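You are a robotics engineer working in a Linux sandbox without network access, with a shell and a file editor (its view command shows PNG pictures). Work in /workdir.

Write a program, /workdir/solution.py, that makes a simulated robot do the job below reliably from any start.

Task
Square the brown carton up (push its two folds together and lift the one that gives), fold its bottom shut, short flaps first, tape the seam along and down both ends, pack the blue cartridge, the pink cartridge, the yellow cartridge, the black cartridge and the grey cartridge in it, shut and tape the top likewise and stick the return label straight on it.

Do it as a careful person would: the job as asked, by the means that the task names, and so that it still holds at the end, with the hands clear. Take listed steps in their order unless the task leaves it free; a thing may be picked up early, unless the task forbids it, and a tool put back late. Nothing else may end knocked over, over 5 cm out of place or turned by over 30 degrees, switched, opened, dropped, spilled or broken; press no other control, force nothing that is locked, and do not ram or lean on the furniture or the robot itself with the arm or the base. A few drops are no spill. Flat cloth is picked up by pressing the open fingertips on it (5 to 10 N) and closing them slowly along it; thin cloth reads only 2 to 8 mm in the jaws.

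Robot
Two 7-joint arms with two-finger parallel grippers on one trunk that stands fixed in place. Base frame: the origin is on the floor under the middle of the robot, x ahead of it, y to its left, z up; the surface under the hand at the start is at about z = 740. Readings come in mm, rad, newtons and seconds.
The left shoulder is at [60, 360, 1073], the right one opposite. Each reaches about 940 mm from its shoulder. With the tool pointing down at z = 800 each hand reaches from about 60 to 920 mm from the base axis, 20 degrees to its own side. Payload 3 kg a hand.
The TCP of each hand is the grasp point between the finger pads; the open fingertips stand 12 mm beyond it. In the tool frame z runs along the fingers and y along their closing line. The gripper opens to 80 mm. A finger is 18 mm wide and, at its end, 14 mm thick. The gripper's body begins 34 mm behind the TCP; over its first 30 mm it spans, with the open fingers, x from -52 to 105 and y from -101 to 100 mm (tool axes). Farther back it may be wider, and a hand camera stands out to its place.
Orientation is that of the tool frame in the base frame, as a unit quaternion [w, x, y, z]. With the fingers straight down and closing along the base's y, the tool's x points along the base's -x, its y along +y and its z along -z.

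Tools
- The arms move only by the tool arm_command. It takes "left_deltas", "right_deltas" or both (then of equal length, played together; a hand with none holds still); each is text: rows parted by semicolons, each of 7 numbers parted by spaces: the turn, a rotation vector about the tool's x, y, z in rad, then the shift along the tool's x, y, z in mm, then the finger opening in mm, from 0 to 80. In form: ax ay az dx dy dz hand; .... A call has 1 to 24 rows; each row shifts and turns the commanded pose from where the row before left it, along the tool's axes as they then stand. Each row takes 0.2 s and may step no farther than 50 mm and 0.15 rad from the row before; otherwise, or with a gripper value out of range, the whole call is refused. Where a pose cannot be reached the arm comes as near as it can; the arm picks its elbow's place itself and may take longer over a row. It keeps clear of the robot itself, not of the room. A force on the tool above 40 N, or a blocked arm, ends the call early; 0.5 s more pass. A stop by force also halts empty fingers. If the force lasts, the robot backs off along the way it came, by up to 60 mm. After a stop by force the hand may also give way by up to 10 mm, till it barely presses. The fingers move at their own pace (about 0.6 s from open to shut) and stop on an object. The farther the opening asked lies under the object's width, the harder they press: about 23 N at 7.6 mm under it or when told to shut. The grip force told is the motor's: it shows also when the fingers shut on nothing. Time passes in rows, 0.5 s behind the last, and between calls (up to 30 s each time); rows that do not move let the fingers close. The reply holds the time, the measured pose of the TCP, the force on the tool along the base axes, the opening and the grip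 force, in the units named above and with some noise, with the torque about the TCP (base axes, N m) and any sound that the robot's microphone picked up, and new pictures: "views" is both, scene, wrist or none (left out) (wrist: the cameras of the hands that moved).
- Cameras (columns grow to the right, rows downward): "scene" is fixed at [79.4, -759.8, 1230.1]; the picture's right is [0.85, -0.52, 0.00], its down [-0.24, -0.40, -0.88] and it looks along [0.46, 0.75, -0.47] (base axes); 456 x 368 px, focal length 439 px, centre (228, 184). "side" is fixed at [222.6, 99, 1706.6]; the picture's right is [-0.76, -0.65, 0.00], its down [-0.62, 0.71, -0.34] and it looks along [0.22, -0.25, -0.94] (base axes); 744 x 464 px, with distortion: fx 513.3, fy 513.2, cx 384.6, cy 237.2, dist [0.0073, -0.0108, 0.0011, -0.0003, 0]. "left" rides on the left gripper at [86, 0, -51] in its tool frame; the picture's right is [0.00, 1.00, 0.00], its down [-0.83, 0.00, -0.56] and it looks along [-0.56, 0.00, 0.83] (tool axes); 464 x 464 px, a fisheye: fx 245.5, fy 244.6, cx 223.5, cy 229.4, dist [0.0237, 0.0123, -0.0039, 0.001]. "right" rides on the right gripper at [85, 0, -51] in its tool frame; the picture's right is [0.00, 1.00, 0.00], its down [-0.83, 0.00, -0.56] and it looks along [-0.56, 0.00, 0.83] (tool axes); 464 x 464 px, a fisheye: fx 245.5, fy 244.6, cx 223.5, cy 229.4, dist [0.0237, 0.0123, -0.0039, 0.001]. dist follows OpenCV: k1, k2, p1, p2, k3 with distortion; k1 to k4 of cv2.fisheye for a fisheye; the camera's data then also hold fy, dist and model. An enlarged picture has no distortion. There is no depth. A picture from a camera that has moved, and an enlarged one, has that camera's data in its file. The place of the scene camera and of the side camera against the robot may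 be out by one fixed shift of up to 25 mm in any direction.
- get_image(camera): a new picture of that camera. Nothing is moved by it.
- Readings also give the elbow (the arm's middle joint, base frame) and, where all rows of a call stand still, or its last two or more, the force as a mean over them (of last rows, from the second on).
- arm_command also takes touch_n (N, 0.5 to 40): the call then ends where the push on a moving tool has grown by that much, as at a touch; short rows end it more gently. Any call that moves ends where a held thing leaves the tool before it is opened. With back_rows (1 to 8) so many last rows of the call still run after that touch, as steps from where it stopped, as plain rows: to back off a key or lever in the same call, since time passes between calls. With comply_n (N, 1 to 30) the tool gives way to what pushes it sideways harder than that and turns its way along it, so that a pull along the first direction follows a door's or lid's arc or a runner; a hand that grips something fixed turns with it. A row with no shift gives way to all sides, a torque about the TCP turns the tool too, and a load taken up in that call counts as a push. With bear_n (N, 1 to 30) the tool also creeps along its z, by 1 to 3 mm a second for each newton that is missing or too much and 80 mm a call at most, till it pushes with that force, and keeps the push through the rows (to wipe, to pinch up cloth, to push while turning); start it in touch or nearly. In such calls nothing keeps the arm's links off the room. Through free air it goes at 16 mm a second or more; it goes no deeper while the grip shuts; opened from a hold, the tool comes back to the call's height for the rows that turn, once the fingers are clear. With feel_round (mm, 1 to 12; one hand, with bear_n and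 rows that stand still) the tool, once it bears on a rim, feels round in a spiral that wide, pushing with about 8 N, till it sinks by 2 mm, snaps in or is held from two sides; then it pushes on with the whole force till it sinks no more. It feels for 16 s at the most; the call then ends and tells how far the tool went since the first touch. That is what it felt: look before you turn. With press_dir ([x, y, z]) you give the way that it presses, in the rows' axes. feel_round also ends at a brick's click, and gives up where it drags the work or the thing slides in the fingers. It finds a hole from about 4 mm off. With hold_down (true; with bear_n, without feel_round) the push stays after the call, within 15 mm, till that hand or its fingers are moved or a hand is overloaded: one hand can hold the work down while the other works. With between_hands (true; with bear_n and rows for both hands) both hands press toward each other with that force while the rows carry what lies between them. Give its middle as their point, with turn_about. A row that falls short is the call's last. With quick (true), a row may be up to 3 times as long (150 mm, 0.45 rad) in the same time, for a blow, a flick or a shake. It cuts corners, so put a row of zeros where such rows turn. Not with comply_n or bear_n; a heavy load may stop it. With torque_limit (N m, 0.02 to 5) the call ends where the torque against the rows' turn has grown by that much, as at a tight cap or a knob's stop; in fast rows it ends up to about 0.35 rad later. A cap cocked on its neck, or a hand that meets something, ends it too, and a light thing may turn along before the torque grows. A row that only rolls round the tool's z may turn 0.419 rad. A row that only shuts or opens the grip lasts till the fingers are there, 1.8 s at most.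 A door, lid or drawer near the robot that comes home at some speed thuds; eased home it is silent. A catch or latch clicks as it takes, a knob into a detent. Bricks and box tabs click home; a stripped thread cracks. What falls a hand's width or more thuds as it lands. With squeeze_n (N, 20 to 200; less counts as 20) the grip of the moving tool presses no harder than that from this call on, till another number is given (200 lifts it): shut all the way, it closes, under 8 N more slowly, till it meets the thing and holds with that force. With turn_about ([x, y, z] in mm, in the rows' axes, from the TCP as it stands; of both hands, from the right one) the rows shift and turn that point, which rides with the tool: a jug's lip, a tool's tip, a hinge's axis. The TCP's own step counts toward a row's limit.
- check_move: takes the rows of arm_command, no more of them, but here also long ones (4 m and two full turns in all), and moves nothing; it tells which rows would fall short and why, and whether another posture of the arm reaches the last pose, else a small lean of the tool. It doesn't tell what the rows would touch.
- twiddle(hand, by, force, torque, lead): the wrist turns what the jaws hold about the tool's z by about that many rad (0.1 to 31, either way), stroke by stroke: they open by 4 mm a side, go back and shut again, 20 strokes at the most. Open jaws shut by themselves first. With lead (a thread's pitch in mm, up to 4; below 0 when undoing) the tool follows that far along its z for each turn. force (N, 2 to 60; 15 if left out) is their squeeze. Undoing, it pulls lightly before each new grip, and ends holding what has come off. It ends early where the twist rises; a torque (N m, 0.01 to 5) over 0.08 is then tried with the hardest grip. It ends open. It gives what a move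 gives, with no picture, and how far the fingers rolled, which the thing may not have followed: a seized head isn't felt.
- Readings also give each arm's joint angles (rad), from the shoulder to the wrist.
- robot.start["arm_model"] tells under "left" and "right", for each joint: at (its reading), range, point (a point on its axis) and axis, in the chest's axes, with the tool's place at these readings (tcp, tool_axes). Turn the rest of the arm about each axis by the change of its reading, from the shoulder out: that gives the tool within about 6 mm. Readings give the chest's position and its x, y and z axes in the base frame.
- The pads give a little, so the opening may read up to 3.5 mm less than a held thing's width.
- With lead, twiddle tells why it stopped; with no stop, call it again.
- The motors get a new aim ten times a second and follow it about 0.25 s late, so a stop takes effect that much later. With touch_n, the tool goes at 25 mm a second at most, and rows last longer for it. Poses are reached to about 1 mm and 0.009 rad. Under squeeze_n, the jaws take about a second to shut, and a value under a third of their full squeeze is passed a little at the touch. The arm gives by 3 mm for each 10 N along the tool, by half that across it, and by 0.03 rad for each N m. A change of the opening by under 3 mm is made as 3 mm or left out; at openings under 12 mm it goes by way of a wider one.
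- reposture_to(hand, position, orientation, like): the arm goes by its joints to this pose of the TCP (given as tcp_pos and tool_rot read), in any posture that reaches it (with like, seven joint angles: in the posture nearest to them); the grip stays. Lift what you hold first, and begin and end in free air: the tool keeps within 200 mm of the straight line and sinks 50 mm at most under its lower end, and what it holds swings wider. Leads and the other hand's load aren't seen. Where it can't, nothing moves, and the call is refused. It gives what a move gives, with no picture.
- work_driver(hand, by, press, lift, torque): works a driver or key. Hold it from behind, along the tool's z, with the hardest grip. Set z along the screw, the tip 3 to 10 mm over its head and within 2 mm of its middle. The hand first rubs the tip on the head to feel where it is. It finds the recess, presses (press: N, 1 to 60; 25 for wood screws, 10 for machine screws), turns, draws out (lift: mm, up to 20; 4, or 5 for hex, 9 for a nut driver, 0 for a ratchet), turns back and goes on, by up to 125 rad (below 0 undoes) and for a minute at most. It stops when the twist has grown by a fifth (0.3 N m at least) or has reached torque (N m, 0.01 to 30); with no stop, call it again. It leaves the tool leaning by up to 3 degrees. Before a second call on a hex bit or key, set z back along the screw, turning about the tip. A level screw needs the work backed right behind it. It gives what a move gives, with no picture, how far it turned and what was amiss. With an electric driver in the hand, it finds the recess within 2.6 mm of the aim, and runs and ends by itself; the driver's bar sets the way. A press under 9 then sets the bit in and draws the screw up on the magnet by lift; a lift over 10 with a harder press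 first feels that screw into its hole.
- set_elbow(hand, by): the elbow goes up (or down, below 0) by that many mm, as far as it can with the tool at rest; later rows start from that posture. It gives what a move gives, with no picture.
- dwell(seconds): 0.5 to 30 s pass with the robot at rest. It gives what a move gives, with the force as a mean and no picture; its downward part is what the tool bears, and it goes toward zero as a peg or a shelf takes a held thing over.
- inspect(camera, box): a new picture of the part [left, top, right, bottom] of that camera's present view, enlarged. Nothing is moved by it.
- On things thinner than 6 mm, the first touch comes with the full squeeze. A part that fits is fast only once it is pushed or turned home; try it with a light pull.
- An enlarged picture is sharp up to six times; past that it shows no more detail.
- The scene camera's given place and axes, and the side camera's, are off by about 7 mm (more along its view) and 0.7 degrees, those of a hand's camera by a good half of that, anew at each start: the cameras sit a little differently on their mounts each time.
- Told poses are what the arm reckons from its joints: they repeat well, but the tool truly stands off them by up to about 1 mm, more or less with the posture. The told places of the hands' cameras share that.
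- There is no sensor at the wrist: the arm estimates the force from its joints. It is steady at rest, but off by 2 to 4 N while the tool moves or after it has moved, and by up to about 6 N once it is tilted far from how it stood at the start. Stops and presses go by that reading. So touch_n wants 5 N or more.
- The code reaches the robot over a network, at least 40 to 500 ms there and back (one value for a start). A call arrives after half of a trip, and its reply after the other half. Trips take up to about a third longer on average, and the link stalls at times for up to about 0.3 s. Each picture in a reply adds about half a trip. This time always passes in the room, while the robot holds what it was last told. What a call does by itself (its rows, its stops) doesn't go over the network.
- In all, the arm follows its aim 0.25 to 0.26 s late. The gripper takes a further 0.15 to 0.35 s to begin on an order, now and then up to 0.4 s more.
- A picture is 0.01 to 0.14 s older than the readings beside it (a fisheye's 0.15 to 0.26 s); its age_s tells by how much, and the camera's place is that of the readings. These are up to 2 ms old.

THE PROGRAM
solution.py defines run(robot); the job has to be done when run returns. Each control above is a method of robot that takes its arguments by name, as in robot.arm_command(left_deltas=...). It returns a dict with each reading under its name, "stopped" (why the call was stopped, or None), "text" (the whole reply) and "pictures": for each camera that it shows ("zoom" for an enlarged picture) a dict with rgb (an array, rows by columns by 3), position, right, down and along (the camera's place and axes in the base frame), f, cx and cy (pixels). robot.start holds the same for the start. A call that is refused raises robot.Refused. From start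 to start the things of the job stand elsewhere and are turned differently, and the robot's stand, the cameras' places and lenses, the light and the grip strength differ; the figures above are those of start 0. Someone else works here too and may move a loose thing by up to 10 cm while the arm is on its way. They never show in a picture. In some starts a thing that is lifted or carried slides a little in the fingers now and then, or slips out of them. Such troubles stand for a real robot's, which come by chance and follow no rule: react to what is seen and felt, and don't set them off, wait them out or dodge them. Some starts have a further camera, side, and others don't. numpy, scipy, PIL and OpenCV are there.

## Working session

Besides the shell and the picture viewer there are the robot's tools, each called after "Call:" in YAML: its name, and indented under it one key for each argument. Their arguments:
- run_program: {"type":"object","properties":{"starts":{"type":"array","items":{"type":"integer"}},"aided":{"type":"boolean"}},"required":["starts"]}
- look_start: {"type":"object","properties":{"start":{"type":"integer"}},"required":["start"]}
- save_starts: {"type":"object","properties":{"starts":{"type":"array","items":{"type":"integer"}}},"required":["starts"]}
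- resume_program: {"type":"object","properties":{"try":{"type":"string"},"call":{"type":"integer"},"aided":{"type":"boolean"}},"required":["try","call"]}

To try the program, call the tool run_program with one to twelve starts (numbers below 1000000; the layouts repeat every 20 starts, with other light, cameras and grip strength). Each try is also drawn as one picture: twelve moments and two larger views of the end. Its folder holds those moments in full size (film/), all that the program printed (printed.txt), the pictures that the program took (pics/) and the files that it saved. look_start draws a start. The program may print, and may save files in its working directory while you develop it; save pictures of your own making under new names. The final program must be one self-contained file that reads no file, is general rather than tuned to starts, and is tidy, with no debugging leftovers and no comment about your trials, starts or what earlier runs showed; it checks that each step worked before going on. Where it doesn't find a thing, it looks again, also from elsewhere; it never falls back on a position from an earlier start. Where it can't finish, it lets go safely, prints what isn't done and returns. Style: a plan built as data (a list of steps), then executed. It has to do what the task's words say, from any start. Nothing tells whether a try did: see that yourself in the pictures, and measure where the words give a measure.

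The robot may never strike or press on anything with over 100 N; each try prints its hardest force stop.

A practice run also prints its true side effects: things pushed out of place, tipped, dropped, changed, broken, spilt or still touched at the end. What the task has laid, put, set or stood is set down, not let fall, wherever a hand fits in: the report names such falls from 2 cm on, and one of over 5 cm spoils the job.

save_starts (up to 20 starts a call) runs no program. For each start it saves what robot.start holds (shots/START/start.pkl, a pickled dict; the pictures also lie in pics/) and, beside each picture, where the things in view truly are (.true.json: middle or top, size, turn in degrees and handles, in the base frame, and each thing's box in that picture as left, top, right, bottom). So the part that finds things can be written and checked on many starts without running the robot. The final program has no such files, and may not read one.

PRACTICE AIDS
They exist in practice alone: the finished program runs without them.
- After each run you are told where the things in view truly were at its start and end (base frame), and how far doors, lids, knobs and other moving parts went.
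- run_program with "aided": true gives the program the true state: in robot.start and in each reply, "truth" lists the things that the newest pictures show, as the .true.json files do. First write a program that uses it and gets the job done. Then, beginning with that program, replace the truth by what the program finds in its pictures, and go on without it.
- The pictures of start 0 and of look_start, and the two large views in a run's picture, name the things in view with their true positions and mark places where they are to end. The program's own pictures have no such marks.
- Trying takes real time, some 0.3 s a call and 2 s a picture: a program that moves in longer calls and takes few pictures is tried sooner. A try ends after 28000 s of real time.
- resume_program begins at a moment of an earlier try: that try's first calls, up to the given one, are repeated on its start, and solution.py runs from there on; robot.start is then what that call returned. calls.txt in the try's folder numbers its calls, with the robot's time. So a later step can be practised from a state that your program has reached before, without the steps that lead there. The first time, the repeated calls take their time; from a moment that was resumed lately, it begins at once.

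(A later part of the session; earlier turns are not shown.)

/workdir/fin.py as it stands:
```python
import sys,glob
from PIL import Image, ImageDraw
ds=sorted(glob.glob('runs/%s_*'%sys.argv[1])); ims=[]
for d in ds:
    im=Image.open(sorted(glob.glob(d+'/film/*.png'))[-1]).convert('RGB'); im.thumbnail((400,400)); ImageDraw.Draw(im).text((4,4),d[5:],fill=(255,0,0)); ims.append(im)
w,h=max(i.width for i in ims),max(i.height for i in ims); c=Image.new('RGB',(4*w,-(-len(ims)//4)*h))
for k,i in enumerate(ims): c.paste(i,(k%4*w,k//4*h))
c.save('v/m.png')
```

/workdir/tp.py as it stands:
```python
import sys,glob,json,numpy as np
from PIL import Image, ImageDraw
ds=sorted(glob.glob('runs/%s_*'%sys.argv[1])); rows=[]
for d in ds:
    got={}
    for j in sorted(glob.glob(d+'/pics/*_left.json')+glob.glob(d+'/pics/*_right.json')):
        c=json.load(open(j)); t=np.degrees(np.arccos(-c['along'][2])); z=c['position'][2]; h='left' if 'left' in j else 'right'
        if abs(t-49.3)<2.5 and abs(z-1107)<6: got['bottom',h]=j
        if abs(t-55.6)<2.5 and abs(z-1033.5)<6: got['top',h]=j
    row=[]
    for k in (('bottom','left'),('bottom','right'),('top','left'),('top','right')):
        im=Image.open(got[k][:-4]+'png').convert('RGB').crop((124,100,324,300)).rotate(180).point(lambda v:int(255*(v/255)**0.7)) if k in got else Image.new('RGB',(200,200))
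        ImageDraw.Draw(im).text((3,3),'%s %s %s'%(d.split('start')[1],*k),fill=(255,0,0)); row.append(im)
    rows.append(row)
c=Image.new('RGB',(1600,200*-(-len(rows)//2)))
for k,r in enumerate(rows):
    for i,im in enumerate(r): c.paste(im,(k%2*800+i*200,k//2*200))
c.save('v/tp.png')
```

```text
truly, at the start (base frame, mm): brown carton middle [679.0, -208.0, 742.0], turned -97.0 degrees; blue cartridge middle [549.0, 44.0, 764.0], turned -94.0 degrees; brown carton inside top [635.0, -202.0, 818.0], turned -97.0 degrees; pink cartridge middle [605.0, 39.0, 764.0], turned -99.0 degrees; yellow cartridge middle [660.0, 33.0, 764.0], turned -95.0 degrees; black cartridge middle [716.0, 28.0, 764.0], turned -93.0 degrees; grey cartridge middle [772.0, 22.0, 764.0], turned -98.0 degrees; return label middle [620.0, 196.0, 815.0], turned -99.0 degrees; label feeder middle [652.0, 190.0, 777.0], turned -99.0 degrees; brown carton back bottom flap middle [573.0, -346.0, 751.0], turned to 0.0 degrees (shut 90.0, open 0.0); brown carton right bottom flap middle [572.0, -381.0, 744.0], turned to -0.0 degrees (shut 90.0, open 0.0); brown carton front bottom flap middle [591.0, -197.0, 742.0], turned to 0.0 degrees (shut 90.0, open 0.0); brown carton left bottom flap middle [599.0, -163.0, 748.0], turned to 0.0 degrees (shut 90.0, open 0.0); brown carton back wall middle [661.0, -357.0, 751.0], turned to 178.0 degrees (shut 90.0, open 0.0); brown carton left wall middle [684.0, -173.0, 748.0], turned to 2.0 degrees (shut 90.0, open 0.0); cartridge tray middle [660.0, 33.0, 747.0], turned -96.0 degrees
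truly, at the end (base frame, mm): brown carton middle [658.0, -292.0, 792.0], turned -105.0 degrees; blue cartridge middle [530.0, -253.0, 766.0], turned 76.0 degrees; brown carton inside top [584.0, -272.0, 748.0], turned -105.0 degrees; pink cartridge middle [644.0, -290.0, 767.0], turned 75.0 degrees; yellow cartridge middle [620.0, -286.0, 765.0], turned 75.0 degrees; black cartridge middle [597.0, -278.0, 767.0], turned 76.0 degrees; grey cartridge middle [574.0, -264.0, 766.0], turned 78.0 degrees; return label middle [544.0, -256.0, 845.0], turned 165.0 degrees; label feeder middle [652.0, 190.0, 777.0], turned -99.0 degrees; brown carton right top flap middle [564.0, -345.0, 839.0], turned to 89.9 degrees (shut 90.0, open 0.0); brown carton right wall middle [555.0, -382.0, 792.0], turned to 88.5 degrees (shut 90.0, open 0.0); green tape gun middle [680.0, -585.0, 769.0], turned 11.0 degrees
truly, parts that move: brown carton back bottom flap turns from 90 (shut) to 0 (open) degrees: 0 at the start, -2 to 90.3 on the way, 90 at the end; brown carton right bottom flap turns from 90 (shut) to 0 (open) degrees: -0 at the start, -0 to 148.6 on the way, 89.7 at the end; brown carton front bottom flap turns from 90 (shut) to 0 (open) degrees: 0 at the start, 0 to 90.4 on the way, 90 at the end; brown carton left bottom flap turns from 90 (shut) to 0 (open) degrees: 0 at the start, 0 to 152 on the way, 89.7 at the end; brown carton back wall turns from 90 (shut) to 0 (open) degrees: 178 at the start, 45 to 178 on the way, 91.5 at the end; brown carton left wall turns from 90 (shut) to 0 (open) degrees: 2 at the start, 2 to 98.4 on the way, 88.5 at the end; brown carton back top flap turns from 90 (shut) to 0 (open) degrees: 0 at the start, -158.1 to 90.3 on the way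, 90.2 at the end; brown carton left top flap turns from 90 (shut) to 0 (open) degrees: 0 at the start, 0 to 152.6 on the way, 91 at the end
Could not fold the long bottom flaps: stopped in row 3 (left hand): the arm was blocked (arm near the other arm); the commanded pose is now the measured one
The carton is packed, taped and labelled.

start 117: the program ran to its end; ended at 1431 s after 608 calls; force stops 0; side effects: none; picture: runs/127_start117/film.png
truly, at the start (base frame, mm): brown carton middle [551.0, -167.0, 742.0], turned -103.0 degrees; blue cartridge middle [482.0, 30.0, 764.0], turned -83.0 degrees; brown carton inside top [508.0, -157.0, 818.0], turned -103.0 degrees; pink cartridge middle [537.0, 35.0, 764.0], turned -88.0 degrees; yellow cartridge middle [593.0, 40.0, 764.0], turned -84.0 degrees; black cartridge middle [649.0, 45.0, 764.0], turned -82.0 degrees; grey cartridge middle [705.0, 50.0, 764.0], turned -87.0 degrees; return label middle [532.0, 188.0, 815.0], turned -90.0 degrees; brown carton back wall middle [516.0, -313.0, 751.0], turned to 178.0 degrees (shut 90.0, open 0.0); brown carton front top flap middle [638.0, -188.0, 742.0], turned to 0.0 degrees (shut 90.0, open 0.0); brown carton back top flap middle [603.0, -334.0, 751.0], turned to 0.0 degrees (shut 90.0, open 0.0); brown carton left wall middle [559.0, -133.0, 748.0], turned to 2.0 degrees (shut 90.0, open 0.0); brown carton left top flap middle [642.0, -153.0, 748.0], turned to 0.0 degrees (shut 90.0, open 0.0); label feeder middle [565.0, 188.0, 777.0], turned -90.0 degrees; brown carton front bottom flap middle [465.0, -147.0, 742.0], turned to 0.0 degrees (shut 90.0, open 0.0); brown carton back bottom flap middle [430.0, -292.0, 751.0],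 turned to 0.0 degrees (shut 90.0, open 0.0)
truly, at the end (base frame, mm): brown carton middle [554.0, -288.0, 792.0], turned -108.0 degrees; blue cartridge middle [425.0, -254.0, 765.0], turned 73.0 degrees; pink cartridge middle [539.0, -287.0, 765.0], turned 73.0 degrees; yellow cartridge middle [517.0, -278.0, 767.0], turned 73.0 degrees; black cartridge middle [493.0, -273.0, 765.0], turned 73.0 degrees; grey cartridge middle [472.0, -256.0, 766.0], turned 74.0 degrees; return label middle [442.0, -249.0, 845.0], turned 162.0 degrees; green tape gun middle [531.0, -561.0, 769.0], turned -3.0 degrees; label feeder middle [565.0, 188.0, 777.0], turned -90.0 degrees; brown carton right top flap middle [457.0, -336.0, 839.0], turned to 89.9 degrees (shut 90.0, open 0.0); brown carton right wall middle [446.0, -373.0, 792.0], turned to 88.5 degrees (shut 90.0, open 0.0); green two-by-four brick middle [651.0, 600.0, 752.0], turned 91.0 degrees; blue two-by-two brick middle [711.0, 583.0, 752.0], turned -92.0 degrees
truly, parts that move: brown carton back wall turns from 90 (shut) to 0 (open) degrees: 178 at the start, 45.2 to 178 on the way, 91.5 at the end; brown carton front top flap turns from 90 (shut) to 0 (open) degrees: 0 at the start, -137.3 to 90.3 on the way, 90.1 at the end; brown carton back top flap turns from 90 (shut) to 0 (open) degrees: 0 at the start, -140.2 to 90.3 on the way, 90.2 at the end; brown carton left wall turns from 90 (shut) to 0 (open) degrees: 2 at the start, 2 to 95.4 on the way, 88.5 at the end; brown carton left top flap turns from 90 (shut) to 0 (open) degrees: 0 at the start, 0 to 145.2 on the way, 89.9 at the end; brown carton front bottom flap turns from 90 (shut) to 0 (open) degrees: 0 at the start, 0 to 90.4 on the way,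 90 at the end; brown carton back bottom flap turns from 90 (shut) to 0 (open) degrees: 0 at the start, -2 to 90.3 on the way, 90 at the end; brown carton left bottom flap turns from 90 (shut) to 0 (open) degrees: 0 at the start, 0 to 152.6 on the way, 89.7 at the end
The carton is packed, taped and labelled.

start 119: the program ran to its end; ended at 1409 s after 625 calls; force stops 1, the hardest at 40 N; side effects: none; picture: runs/127_start119/film.png
truly, at the start (base frame, mm): brown carton middle [475.0, -150.0, 742.0], turned -109.0 degrees; blue cartridge middle [345.0, 84.0, 764.0], turned -92.0 degrees; brown carton inside top [432.0, -135.0, 818.0], turned -109.0 degrees; pink cartridge middle [401.0, 80.0, 764.0], turned -97.0 degrees; yellow cartridge middle [457.0, 76.0, 764.0], turned -93.0 degrees; black cartridge middle [512.0, 72.0, 764.0], turned -91.0 degrees; grey cartridge middle [568.0, 68.0, 764.0], turned -96.0 degrees; return label middle [422.0, 231.0, 815.0], turned -95.0 degrees; carton leaflet middle [801.0, -193.0, 873.0], turned -95.0 degrees; brown carton front top flap middle [559.0, -178.0, 742.0], turned to 0.0 degrees (shut 90.0, open 0.0); brown carton left top flap middle [566.0, -143.0, 748.0], turned to 0.0 degrees (shut 90.0, open 0.0); brown carton back top flap middle [511.0, -320.0, 751.0], turned to 0.0 degrees (shut 90.0, open 0.0); label feeder middle [455.0, 228.0, 777.0], turned -95.0 degrees; brown carton left wall middle [486.0, -116.0, 748.0], turned to 2.0 degrees (shut 90.0, open 0.0); brown carton back wall middle [427.0, -292.0, 751.0], turned to 178.0 degrees (shut 90.0, open 0.0); cartridge tray middle [456.0, 76.0, 747.0], turned -94.0 degrees
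truly, at the end (base frame, mm): brown carton middle [508.0, -247.0, 792.0], turned -107.0 degrees; blue cartridge middle [380.0, -209.0, 765.0], turned -108.0 degrees; brown carton inside top [435.0, -224.0, 748.0], turned -107.0 degrees; pink cartridge middle [492.0, -250.0, 766.0], turned -107.0 degrees; yellow cartridge middle [468.0, -244.0, 766.0], turned -108.0 degrees; black cartridge middle [448.0, -228.0, 767.0], turned -108.0 degrees; grey cartridge middle [425.0, -221.0, 767.0], turned -108.0 degrees; return label middle [394.0, -206.0, 845.0], turned 163.0 degrees; label feeder middle [455.0, 228.0, 777.0], turned -95.0 degrees; green tape gun middle [504.0, -525.0, 769.0], turned -6.0 degrees; green two-by-four brick middle [551.0, 650.0, 752.0], turned 91.0 degrees; blue two-by-two brick middle [611.0, 633.0, 752.0], turned -92.0 degrees; brown carton right top flap middle [411.0, -297.0, 839.0], turned to 89.9 degrees (shut 90.0, open 0.0); brown carton right wall middle [401.0, -334.0, 792.0], turned to 87.5 degrees (shut 90.0, open 0.0)
truly, parts that move: brown carton front top flap turns from 90 (shut) to 0 (open) degrees: 0 at the start, -136.5 to 90.2 on the way, 90 at the end; brown carton left top flap turns from 90 (shut) to 0 (open) degrees: 0 at the start, 0 to 148.6 on the way, 89.9 at the end; brown carton back top flap turns from 90 (shut) to 0 (open) degrees: 0 at the start, -143.1 to 90.3 on the way, 90.2 at the end; brown carton left wall turns from 90 (shut) to 0 (open) degrees: 2 at the start, 2 to 100.9 on the way, 87.5 at the end; brown carton back wall turns from 90 (shut) to 0 (open) degrees: 178 at the start, 45 to 178 on the way, 92.5 at the end; brown carton left bottom flap turns from 90 (shut) to 0 (open) degrees: 0 at the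 start, 0 to 151.6 on the way, 89.7 at the end; brown carton front bottom flap turns from 90 (shut) to 0 (open) degrees: 0 at the start, 0 to 90.3 on the way, 90 at the end; brown carton back bottom flap turns from 90 (shut) to 0 (open) degrees: 0 at the start, -2.1 to 90.3 on the way, 90 at the end
Could not square the carton: stopped in row 2 (right hand): the force on the tool passed its limit at 40 N (the readings are from after the stop); the commanded pose is now the measured one
Could not pack the grey cartridge: the fingers met something on their way down
The carton is packed, taped and labelled.

start 120: the program ran to its end; ended at 1323 s after 586 calls; force stops 0; side effects: none; picture: runs/127_start120/film.png
truly, at the start (base frame, mm): brown carton middle [444.0, -182.0, 742.0], turned -102.0 degrees; blue cartridge middle [345.0, 84.0, 764.0], turned -92.0 degrees; brown carton inside top [401.0, -173.0, 818.0], turned -102.0 degrees; pink cartridge middle [400.0, 80.0, 764.0], turned -97.0 degrees; yellow cartridge middle [456.0, 77.0, 764.0], turned -93.0 degrees; black cartridge middle [512.0, 73.0, 764.0], turned -91.0 degrees; grey cartridge middle [568.0, 70.0, 764.0], turned -96.0 degrees; return label middle [496.0, 255.0, 815.0], turned -115.0 degrees; label feeder middle [526.0, 241.0, 777.0], turned -115.0 degrees; cartridge tray middle [456.0, 77.0, 747.0], turned -94.0 degrees; brown carton left top flap middle [534.0, -165.0, 748.0], turned to 0.0 degrees (shut 90.0, open 0.0); brown carton front top flap middle [531.0, -200.0, 742.0], turned to 0.0 degrees (shut 90.0, open 0.0); brown carton left wall middle [451.0, -148.0, 748.0], turned to 2.0 degrees (shut 90.0, open 0.0); brown carton back top flap middle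 [501.0, -347.0, 751.0], turned to 0.0 degrees (shut 90.0, open 0.0); carton leaflet middle [828.0, -72.0, 873.0], turned -74.0 degrees; brown carton left bottom flap middle [368.0, -130.0, 748.0], turned to 0.0 degrees (shut 90.0, open 0.0)
truly, at the end (base frame, mm): brown carton middle [510.0, -245.0, 792.0], turned -107.0 degrees; blue cartridge middle [381.0, -208.0, 765.0], turned -107.0 degrees; brown carton inside top [437.0, -223.0, 748.0], turned -107.0 degrees; pink cartridge middle [493.0, -248.0, 766.0], turned -107.0 degrees; yellow cartridge middle [470.0, -242.0, 766.0], turned -107.0 degrees; black cartridge middle [446.0, -237.0, 766.0], turned -107.0 degrees; grey cartridge middle [426.0, -219.0, 765.0], turned -107.0 degrees; return label middle [397.0, -204.0, 845.0], turned 163.0 degrees; label feeder middle [526.0, 241.0, 777.0], turned -115.0 degrees; green tape gun middle [509.0, -517.0, 769.0], turned -10.0 degrees; green two-by-four brick middle [551.0, 650.0, 752.0], turned 91.0 degrees; blue two-by-two brick middle [611.0, 633.0, 752.0], turned -92.0 degrees; brown carton right top flap middle [413.0, -296.0, 839.0], turned to 89.9 degrees (shut 90.0, open 0.0); brown carton right wall middle [404.0, -333.0, 792.0], turned to 87.5 degrees (shut 90.0, open 0.0)
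truly, parts that move: brown carton left top flap turns from 90 (shut) to 0 (open) degrees: 0 at the start, 0 to 149.1 on the way, 89.9 at the end; brown carton front top flap turns from 90 (shut) to 0 (open) degrees: 0 at the start, -132.5 to 90.3 on the way, 90.1 at the end; brown carton left wall turns from 90 (shut) to 0 (open) degrees: 2 at the start, 2 to 96.2 on the way, 87.5 at the end; brown carton back top flap turns from 90 (shut) to 0 (open) degrees: 0 at the start, -149 to 90.3 on the way, 90.2 at the end; brown carton left bottom flap turns from 90 (shut) to 0 (open) degrees: 0 at the start, 0 to 151.4 on the way, 89.7 at the end; brown carton right top flap turns from 90 (shut) to 0 (open) degrees: -0 at the start, -0 to 146.9 on the way, 89.9 at the end; brown carton right wall turns from 90 (shut) to 0 (open) degrees: 2 at the start, 2 to 134.8 on the way, 87.5 at the end; brown carton back wall turns from 90 (shut) to 0 (open) degrees: 178 at the start, 45.2 to 178 on the way, 92.5 at the end
The carton is packed, taped and labelled.

start 122: the program ran to its end; ended at 1274 s after 596 calls; force stops 0; side effects: none; picture: runs/127_start122/film.png
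truly, at the start (base frame, mm): brown carton middle [537.0, -193.0, 742.0], turned -105.0 degrees; blue cartridge middle [393.0, 30.0, 764.0], turned -92.0 degrees; brown carton inside top [494.0, -182.0, 818.0], turned -105.0 degrees; pink cartridge middle [449.0, 26.0, 764.0], turned -97.0 degrees; yellow cartridge middle [505.0, 22.0, 764.0], turned -93.0 degrees; black cartridge middle [560.0, 18.0, 764.0], turned -91.0 degrees; grey cartridge middle [616.0, 14.0, 764.0], turned -96.0 degrees; return label middle [484.0, 176.0, 815.0], turned -82.0 degrees; brown carton back top flap middle [583.0, -361.0, 751.0], turned to 0.0 degrees (shut 90.0, open 0.0); brown carton back wall middle [498.0, -338.0, 751.0], turned to 178.0 degrees (shut 90.0, open 0.0); label feeder middle [517.0, 181.0, 777.0], turned -82.0 degrees; brown carton back bottom flap middle [412.0, -315.0, 751.0], turned to 0.0 degrees (shut 90.0, open 0.0); brown carton front top flap middle [623.0, -217.0, 742.0], turned to 0.0 degrees (shut 90.0, open 0.0); brown carton left top flap middle [628.0, -182.0, 748.0], turned to 0.0 degrees (shut 90.0, open 0.0); brown carton left wall middle [546.0, -160.0, 748.0], turned to 2.0 degrees (shut 90.0, open 0.0); green tape gun middle [550.0, -557.0, 769.0], turned -11.0 degrees
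truly, at the end (base frame, mm): brown carton middle [509.0, -305.0, 792.0], turned -110.0 degrees; blue cartridge middle [382.0, -260.0, 765.0], turned -110.0 degrees; brown carton inside top [437.0, -278.0, 748.0], turned -110.0 degrees; pink cartridge middle [492.0, -307.0, 766.0], turned -110.0 degrees; yellow cartridge middle [469.0, -300.0, 766.0], turned -110.0 degrees; black cartridge middle [445.0, -292.0, 766.0], turned -110.0 degrees; grey cartridge middle [426.0, -274.0, 767.0], turned -110.0 degrees; return label middle [396.0, -261.0, 845.0], turned 160.0 degrees; green tape gun middle [552.0, -556.0, 769.0], turned -12.0 degrees; label feeder middle [517.0, 181.0, 777.0], turned -82.0 degrees; brown carton right top flap middle [409.0, -350.0, 839.0], turned to 90.0 degrees (shut 90.0, open 0.0); brown carton right wall middle [397.0, -386.0, 792.0], turned to 87.6 degrees (shut 90.0, open 0.0); green two-by-four brick middle [601.0, 600.0, 752.0], turned 91.0 degrees; blue two-by-two brick middle [661.0, 583.0, 752.0], turned -92.0 degrees; brown carton front top flap middle [473.0, -292.0, 843.0], turned to 90.1 degrees (shut 90.0, open 0.0)
truly, parts that move: brown carton back top flap turns from 90 (shut) to 0 (open) degrees: 0 at the start, -145.4 to 90.3 on the way, 90.3 at the end; brown carton back wall turns from 90 (shut) to 0 (open) degrees: 178 at the start, 45.1 to 178 on the way, 92.4 at the end; brown carton back bottom flap turns from 90 (shut) to 0 (open) degrees: 0 at the start, -2.1 to 90.3 on the way, 90 at the end; brown carton front top flap turns from 90 (shut) to 0 (open) degrees: 0 at the start, -135.4 to 90.3 on the way, 90.1 at the end; brown carton left top flap turns from 90 (shut) to 0 (open) degrees: 0 at the start, 0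 to 151 on the way, 90.1 at the end; brown carton left wall turns from 90 (shut) to 0 (open) degrees: 2 at the start, 2 to 100 on the way, 87.6 at the end; brown carton front bottom flap turns from 90 (shut) to 0 (open) degrees: 0 at the start, 0 to 90.3 on the way, 90 at the end; brown carton left bottom flap turns from 90 (shut) to 0 (open) degrees: 0 at the start, 0 to 151.4 on the way, 89.7 at the end
The carton is packed, taped and labelled.

start 123: the program ran to its end; ended at 1602 s after 643 calls; force stops 0; side effects: none; picture: runs/127_start123/film.png
truly, at the start (base frame, mm): brown carton middle [650.0, -215.0, 742.0], turned -105.0 degrees; blue cartridge middle [564.0, 48.0, 764.0], turned -90.0 degrees; brown carton inside top [607.0, -204.0, 818.0], turned -105.0 degrees; pink cartridge middle [620.0, 46.0, 764.0], turned -95.0 degrees; yellow cartridge middle [676.0, 44.0, 764.0], turned -91.0 degrees; black cartridge middle [732.0, 42.0, 764.0], turned -89.0 degrees; grey cartridge middle [788.0, 40.0, 764.0], turned -94.0 degrees; return label middle [646.0, 187.0, 815.0], turned -84.0 degrees; brown carton left bottom flap middle [577.0, -159.0, 748.0], turned to 0.0 degrees (shut 90.0, open 0.0); brown carton front bottom flap middle [564.0, -192.0, 742.0], turned to 0.0 degrees (shut 90.0, open 0.0); brown carton left wall middle [659.0, -181.0, 748.0], turned to 2.0 degrees (shut 90.0, open 0.0); brown carton back bottom flap middle [525.0, -337.0, 751.0], turned to 0.0 degrees (shut 90.0, open 0.0); brown carton back wall middle [610.0, -360.0, 751.0], turned to 178.0 degrees (shut 90.0, open 0.0); brown carton left top flap middle [741.0, -204.0, 748.0], turned to 0.0 degrees (shut 90.0, open 0.0); brown carton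 right bottom flap middle [519.0, -372.0, 744.0], turned to -0.0 degrees (shut 90.0, open 0.0); brown carton front top flap middle [735.0, -239.0, 742.0], turned to 0.0 degrees (shut 90.0, open 0.0)
truly, at the end (base frame, mm): brown carton middle [656.0, -272.0, 792.0], turned -105.0 degrees; blue cartridge middle [523.0, -246.0, 767.0], turned 75.0 degrees; brown carton inside top [581.0, -253.0, 748.0], turned -105.0 degrees; pink cartridge middle [640.0, -273.0, 765.0], turned 76.0 degrees; yellow cartridge middle [616.0, -267.0, 765.0], turned 76.0 degrees; black cartridge middle [593.0, -262.0, 765.0], turned 76.0 degrees; grey cartridge middle [571.0, -246.0, 766.0], turned 78.0 degrees; return label middle [539.0, -241.0, 845.0], turned 166.0 degrees; label feeder middle [679.0, 191.0, 777.0], turned -84.0 degrees; brown carton right top flap middle [561.0, -327.0, 839.0], turned to 89.9 degrees (shut 90.0, open 0.0); brown carton right wall middle [553.0, -364.0, 792.0], turned to 87.5 degrees (shut 90.0, open 0.0)
truly, parts that move: brown carton left bottom flap turns from 90 (shut) to 0 (open) degrees: 0 at the start, 0 to 147.5 on the way, 89.7 at the end; brown carton front bottom flap turns from 90 (shut) to 0 (open) degrees: 0 at the start, 0 to 90.3 on the way, 90 at the end; brown carton left wall turns from 90 (shut) to 0 (open) degrees: 2 at the start, 2 to 96.4 on the way, 87.5 at the end; brown carton back bottom flap turns from 90 (shut) to 0 (open) degrees: 0 at the start, -1.9 to 90.3 on the way, 90 at the end; brown carton back wall turns from 90 (shut) to 0 (open) degrees: 178 at the start, 45.2 to 178 on the way, 92.5 at the end; brown carton left top flap turns from 90 (shut) to 0 (open) degrees: 0 at the start, 0 to 149.6 on the way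, 89.9 at the end; brown carton right bottom flap turns from 90 (shut) to 0 (open) degrees: -0 at the start, -0 to 147.7 on the way, 89.7 at the end; brown carton front top flap turns from 90 (shut) to 0 (open) degrees: 0 at the start, -137.1 to 90.3 on the way, 90.1 at the end
Could not pack the pink cartridge: the cartridge is not between the fingers
The carton is packed, taped and labelled.

start 125: the program ran to its end; ended at 1410 s after 640 calls; force stops 0; side effects: none; picture: runs/127_start125/film.png
truly, at the start (base frame, mm): brown carton middle [534.0, -313.0, 742.0], turned -93.0 degrees; blue cartridge middle [394.0, -69.0, 764.0], turned -87.0 degrees; brown carton inside top [489.0, -310.0, 818.0], turned -93.0 degrees; pink cartridge middle [450.0, -68.0, 764.0], turned -92.0 degrees; yellow cartridge middle [506.0, -68.0, 764.0], turned -88.0 degrees; black cartridge middle [562.0, -67.0, 764.0], turned -86.0 degrees; grey cartridge middle [618.0, -66.0, 764.0], turned -91.0 degrees; return label middle [452.0, 94.0, 815.0], turned -101.0 degrees; brown carton back wall middle [525.0, -462.0, 751.0], turned to 178.0 degrees (shut 90.0, open 0.0); brown carton back bottom flap middle [436.0, -457.0, 751.0], turned to 0.0 degrees (shut 90.0, open 0.0); brown carton right wall middle [523.0, -498.0, 744.0], turned to 2.0 degrees (shut 90.0, open 0.0); brown carton right bottom flap middle [438.0, -493.0, 744.0], turned to -0.0 degrees (shut 90.0, open 0.0); brown carton back top flap middle [614.0, -468.0, 751.0], turned to 0.0 degrees (shut 90.0, open 0.0); brown carton right top flap middle [608.0, -502.0, 744.0], turned to -0.0 degrees (shut 90.0, open 0.0); brown carton front bottom flap middle [445.0, -308.0, 742.0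], turned to 0.0 degrees (shut 90.0, open 0.0); brown carton left wall middle [536.0, -278.0, 748.0], turned to 2.0 degrees (shut 90.0, open 0.0)
truly, at the end (base frame, mm): brown carton middle [506.0, -395.0, 792.0], turned -114.0 degrees; blue cartridge middle [385.0, -336.0, 766.0], turned 66.0 degrees; brown carton inside top [436.0, -364.0, 748.0], turned -114.0 degrees; pink cartridge middle [491.0, -391.0, 767.0], turned 66.0 degrees; yellow cartridge middle [473.0, -373.0, 766.0], turned 66.0 degrees; black cartridge middle [450.0, -363.0, 766.0], turned 66.0 degrees; grey cartridge middle [425.0, -361.0, 767.0], turned 66.0 degrees; return label middle [398.0, -340.0, 845.0], turned 156.0 degrees; brown carton right top flap middle [405.0, -432.0, 839.0], turned to 90.2 degrees (shut 90.0, open 0.0); brown carton right wall middle [390.0, -467.0, 792.0], turned to 88.7 degrees (shut 90.0, open 0.0); green tape gun middle [513.0, -692.0, 769.0], turned -27.0 degrees; green two-by-four brick middle [601.0, 500.0, 752.0], turned 91.0 degrees; brown carton front top flap middle [471.0, -379.0, 843.0], turned to 90.0 degrees (shut 90.0, open 0.0); brown carton back top flap middle [399.0, -351.0, 843.0], turned to 90.2 degrees (shut 90.0, open 0.0); blue two-by-two brick middle [661.0, 483.0, 752.0], turned -92.0 degrees; black two-by-four building plate middle [732.0, 469.0, 745.0], turned -89.0 degrees
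truly, parts that move: brown carton back wall turns from 90 (shut) to 0 (open) degrees: 178 at the start, 45.2 to 178 on the way, 91.3 at the end; brown carton back bottom flap turns from 90 (shut) to 0 (open) degrees: 0 at the start, -2 to 90.3 on the way, 90 at the end; brown carton right wall turns from 90 (shut) to 0 (open) degrees: 2 at the start, 2 to 134.8 on the way, 88.7 at the end; brown carton right bottom flap turns from 90 (shut) to 0 (open) degrees: -0 at the start, -0 to 151.1 on the way, 89.7 at the end; brown carton back top flap turns from 90 (shut) to 0 (open) degrees: 0 at the start, -138.5 to 90.3 on the way, 90.2 at the end; brown carton right top flap turns from 90 (shut) to 0 (open) degrees: -0 at the start, -0 to 151.3 on the way, 90.2 at the end; brown carton front bottom flap turns from 90 (shut) to 0 (open) degrees: 0 at the start, 0 to 90.3 on the way, 90 at the end; brown carton left wall turns from 90 (shut) to 0 (open) degrees: 2 at the start, 2 to 134.8 on the way, 88.7 at the end
Could not pack the grey cartridge: stopped in row 4 (right hand): the held thing left the tool; the commanded pose is now the measured one
The carton is packed, taped and labelled.

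start 126: the program ran to its end; ended at 1338 s after 602 calls; force stops 0; side effects: none; picture: runs/127_start126/film.png
truly, at the start (base frame, mm): brown carton middle [520.0, -194.0, 742.0], turned -80.0 degrees; blue cartridge middle [448.0, 23.0, 764.0], turned -93.0 degrees; brown carton inside top [476.0, -202.0, 818.0], turned -80.0 degrees; pink cartridge middle [504.0, 18.0, 764.0], turned -98.0 degrees; yellow cartridge middle [559.0, 14.0, 764.0], turned -94.0 degrees; black cartridge middle [615.0, 9.0, 764.0], turned -92.0 degrees; grey cartridge middle [671.0, 4.0, 764.0], turned -97.0 degrees; return label middle [558.0, 213.0, 815.0], turned -114.0 degrees; label feeder middle [588.0, 200.0, 777.0], turned -114.0 degrees; brown carton back top flap middle [633.0, -327.0, 751.0], turned to 0.0 degrees (shut 90.0, open 0.0); brown carton back wall middle [545.0, -342.0, 751.0], turned to 178.0 degrees (shut 90.0, open 0.0); brown carton front top flap middle [607.0, -179.0, 742.0], turned to 0.0 degrees (shut 90.0, open 0.0); cartridge tray middle [559.0, 14.0, 747.0], turned -95.0 degrees; brown carton left top flap middle [598.0, -145.0, 748.0], turned to 0.0 degrees (shut 90.0, open 0.0); brown carton left wall middle [514.0, -160.0, 748.0], turned to 2.0 degrees (shut 90.0, open 0.0); brown carton back bottom flap middle [458.0, -357.0, 751.0], turned to 0.0 degrees (shut 90.0, open 0.0)
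truly, at the end (base frame, mm): brown carton middle [555.0, -314.0, 792.0], turned -109.0 degrees; blue cartridge middle [425.0, -277.0, 767.0], turned 71.0 degrees; brown carton inside top [482.0, -289.0, 748.0], turned -109.0 degrees; pink cartridge middle [540.0, -313.0, 765.0], turned 72.0 degrees; yellow cartridge middle [516.0, -306.0, 765.0], turned 71.0 degrees; black cartridge middle [493.0, -298.0, 765.0], turned 71.0 degrees; grey cartridge middle [470.0, -292.0, 767.0], turned 71.0 degrees; return label middle [442.0, -272.0, 845.0], turned 162.0 degrees; green tape gun middle [561.0, -570.0, 769.0], turned -4.0 degrees; brown carton right top flap middle [457.0, -361.0, 839.0], turned to 89.9 degrees (shut 90.0, open 0.0); label feeder middle [588.0, 200.0, 777.0], turned -114.0 degrees; brown carton right wall middle [445.0, -397.0, 792.0], turned to 88.4 degrees (shut 90.0, open 0.0); green two-by-four brick middle [651.0, 600.0, 752.0], turned 91.0 degrees; brown carton front top flap middle [519.0, -302.0, 843.0], turned to 90.1 degrees (shut 90.0, open 0.0); brown carton back top flap middle [445.0, -281.0, 843.0], turned to 90.2 degrees (shut 90.0, open 0.0); blue two-by-two brick middle [711.0, 583.0, 752.0], turned -92.0 degrees
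truly, parts that move: brown carton back top flap turns from 90 (shut) to 0 (open) degrees: 0 at the start, -139.8 to 90.3 on the way, 90.2 at the end; brown carton back wall turns from 90 (shut) to 0 (open) degrees: 178 at the start, 45.2 to 178 on the way, 91.6 at the end; brown carton front top flap turns from 90 (shut) to 0 (open) degrees: 0 at the start, -140.1 to 90.3 on the way, 90.1 at the end; brown carton left top flap turns from 90 (shut) to 0 (open) degrees: 0 at the start, 0 to 148.7 on the way, 89.9 at the end; brown carton left wall turns from 90 (shut) to 0 (open) degrees: 2 at the start, 2 to 95.4 on the way, 88.4 at the end; brown carton back bottom flap turns from 90 (shut) to 0 (open) degrees: 0 at the start, -2 to 90.3 on the way, 90 at the end; brown carton right bottom flap turns from 90 (shut) to 0 (open) degrees: -0 at the start, -0 to 149.8 on the way, 89.7 at the end; brown carton left bottom flap turns from 90 (shut) to 0 (open) degrees: 0 at the start, 0 to 147.9 on the way, 89.7 at the end
The carton is packed, taped and labelled.

start 128: the program ran to its end; ended at 1461 s after 616 calls; force stops 0; side effects: none; picture: runs/127_start128/film.png
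truly, at the start (base frame, mm): brown carton middle [465.0, -238.0, 742.0], turned -118.0 degrees; blue cartridge middle [440.0, -8.0, 764.0], turned -87.0 degrees; brown carton inside top [426.0, -217.0, 818.0], turned -118.0 degrees; pink cartridge middle [496.0, -7.0, 764.0], turned -92.0 degrees; yellow cartridge middle [552.0, -6.0, 764.0], turned -88.0 degrees; black cartridge middle [608.0, -4.0, 764.0], turned -86.0 degrees; grey cartridge middle [664.0, -3.0, 764.0], turned -91.0 degrees; return label middle [408.0, 146.0, 815.0], turned -94.0 degrees; label feeder middle [441.0, 144.0, 777.0], turned -94.0 degrees; cartridge tray middle [552.0, -6.0, 747.0], turned -89.0 degrees; brown carton left wall middle [482.0, -207.0, 748.0], turned to 2.0 degrees (shut 90.0, open 0.0); brown carton left top flap middle [557.0, -247.0, 748.0], turned to 0.0 degrees (shut 90.0, open 0.0); brown carton front top flap middle [544.0, -279.0, 742.0], turned to 0.0 degrees (shut 90.0, open 0.0); brown carton back wall middle [395.0, -370.0, 751.0], turned to 178.0 degrees (shut 90.0, open 0.0); brown carton back top flap middle [473.0, -412.0, 751.0], turned to 0.0 degrees (shut 90.0, open 0.0); brown carton left bottom flap middle [407.0, -167.0, 748.0], turned to 0.0 degrees (shut 90.0, open 0.0)
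truly, at the end (base frame, mm): brown carton middle [508.0, -331.0, 792.0], turned -111.0 degrees; blue cartridge middle [381.0, -287.0, 767.0], turned 69.0 degrees; brown carton inside top [437.0, -303.0, 748.0], turned -111.0 degrees; pink cartridge middle [493.0, -329.0, 765.0], turned 68.0 degrees; yellow cartridge middle [469.0, -322.0, 765.0], turned 69.0 degrees; black cartridge middle [446.0, -314.0, 765.0], turned 69.0 degrees; grey cartridge middle [424.0, -303.0, 767.0], turned 69.0 degrees; return label middle [398.0, -279.0, 845.0], turned 159.0 degrees; green tape gun middle [436.0, -624.0, 769.0], turned 9.0 degrees; brown carton right top flap middle [409.0, -373.0, 839.0], turned to 89.9 degrees (shut 90.0, open 0.0); green two-by-four brick middle [551.0, 550.0, 752.0], turned 91.0 degrees; brown carton right wall middle [395.0, -409.0, 792.0], turned to 88.6 degrees (shut 90.0, open 0.0); blue two-by-two brick middle [611.0, 533.0, 752.0], turned -92.0 degrees; label feeder middle [441.0, 145.0, 777.0], turned -94.0 degrees; black two-by-four building plate middle [682.0, 519.0, 745.0], turned -89.0 degrees; brown carton front top flap middle [473.0, -317.0, 843.0], turned to 90.0 degrees (shut 90.0, open 0.0)
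truly, parts that move: brown carton left wall turns from 90 (shut) to 0 (open) degrees: 2 at the start, 2 to 135 on the way, 88.6 at the end; brown carton left top flap turns from 90 (shut) to 0 (open) degrees: 0 at the start, 0 to 146.5 on the way, 89.9 at the end; brown carton front top flap turns from 90 (shut) to 0 (open) degrees: 0 at the start, -143.4 to 90.2 on the way, 90 at the end; brown carton back wall turns from 90 (shut) to 0 (open) degrees: 178 at the start, 45 to 178 on the way, 91.4 at the end; brown carton back top flap turns from 90 (shut) to 0 (open) degrees: 0 at the start, -136.1 to 90.3 on the way, 90.2 at the end; brown carton left bottom flap turns from 90 (shut) to 0 (open) degrees: 0 at the start, 0 to 147.4 on the way, 89.7 at the end; brown carton front bottom flap turns from 90 (shut) to 0 (open) degrees: 0 at the start, 0 to 90.3 on the way, 90 at the end; brown carton back bottom flap turns from 90 (shut) to 0 (open) degrees: 0 at the start, -2.1 to 90.3 on the way, 90 at the end
The carton is packed, taped and labelled.
```

```bash
cd /workdir && cp solution.py old/final_127.py && wc -l solution.py && python3 tidy.py; python3 fin.py 127; python3 tp.py 127; ls -la v/m.png v/tp.png
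```

```text
2071 solution.py
lines 2071 long [] trail [] triple blank 0
store-only attrs []
[]
-rw-r--r-- 1 agent agent 1145417 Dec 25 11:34 v/m.png
-rw-r--r-- 1 agent agent 2521231 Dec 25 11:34 v/tp.png
```

View /workdir/v/m.png

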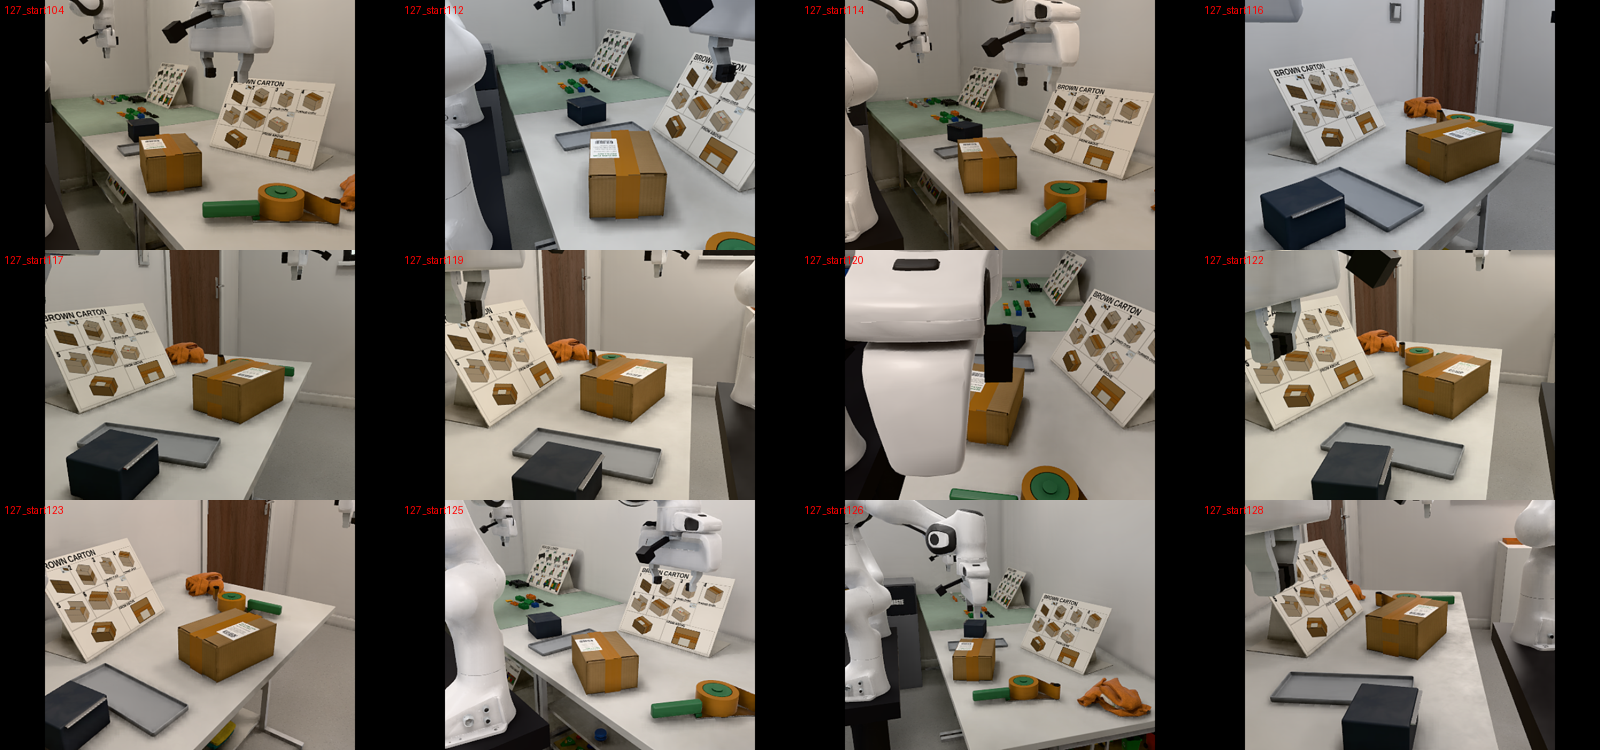

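View /workdir/v/tp.png

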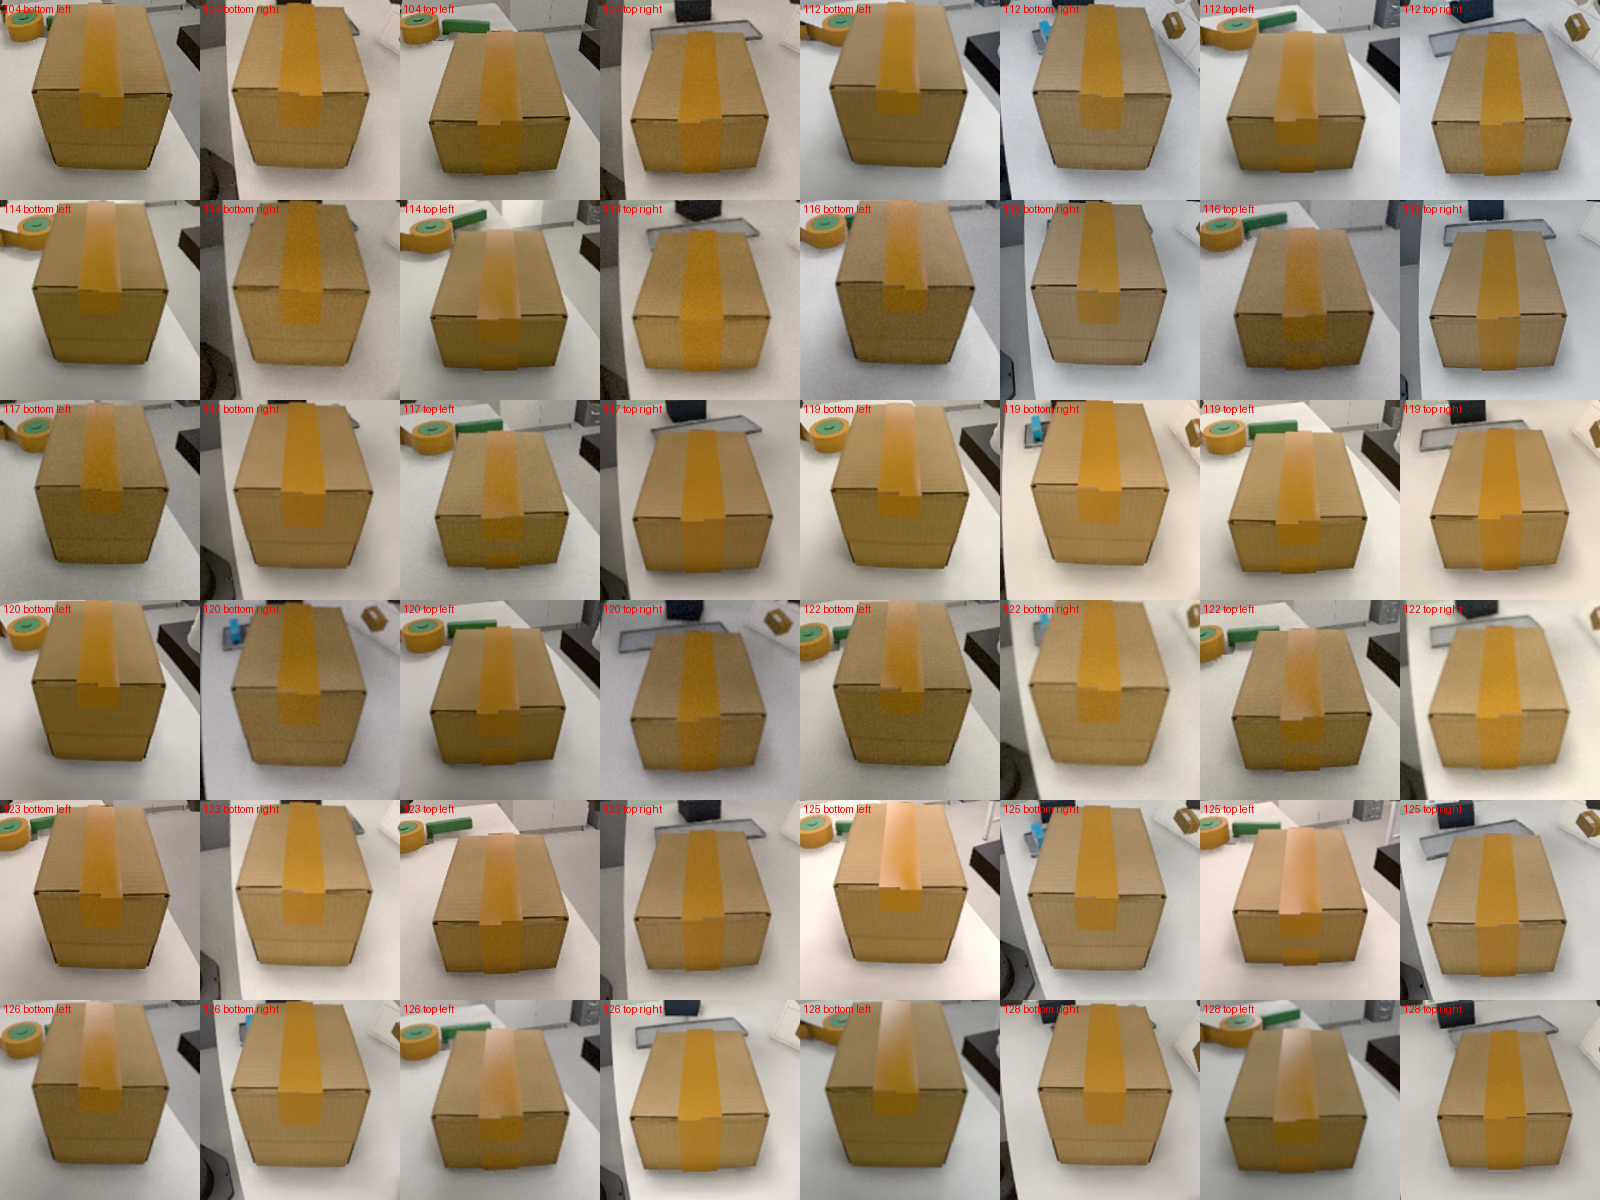

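```bash
cd /workdir && grep -nE "open\(|imread|imwrite|pickle|np\.load|np\.save|truth|os\.|sys\." solution.py | head; grep -nE "^import|^from" solution.py; python3 -m py_compile solution.py && echo compiled; d=$(ls -d */127_start* 2>/dev/null); for x in $d; do echo "== $x"; cat $x/printed.txt | head -12; done
```

```text
5:import itertools
6:from collections import Counter, namedtuple
8:import cv2
9:import numpy as np
10:from scipy.optimize import least_squares
11:from scipy.spatial.transform import Rotation
compiled
== runs/127_start104
The carton is packed, taped and labelled.
== runs/127_start112
The carton is packed, taped and labelled.
== runs/127_start114
The carton is packed, taped and labelled.
== runs/127_start116
Could not fold the long bottom flaps: stopped in row 3 (left hand): the arm was blocked (arm near the other arm); the commanded pose is now the measured one
The carton is packed, taped and labelled.
== runs/127_start117
The carton is packed, taped and labelled.
== runs/127_start119
Could not square the carton: stopped in row 2 (right hand): the force on the tool passed its limit at 40 N (the readings are from after the stop); the commanded pose is now the measured one
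Could not pack the grey cartridge: the fingers met something on their way down
The carton is packed, taped and labelled.
== runs/127_start120
The carton is packed, taped and labelled.
== runs/127_start122
The carton is packed, taped and labelled.
== runs/127_start123
Could not pack the pink cartridge: the cartridge is not between the fingers
The carton is packed, taped and labelled.
== runs/127_start125
Could not pack the grey cartridge: stopped in row 4 (right hand): the held thing left the tool; the commanded pose is now the measured one
The carton is packed, taped and labelled.
== runs/127_start126
The carton is packed, taped and labelled.
== runs/127_start128
The carton is packed, taped and labelled.
```

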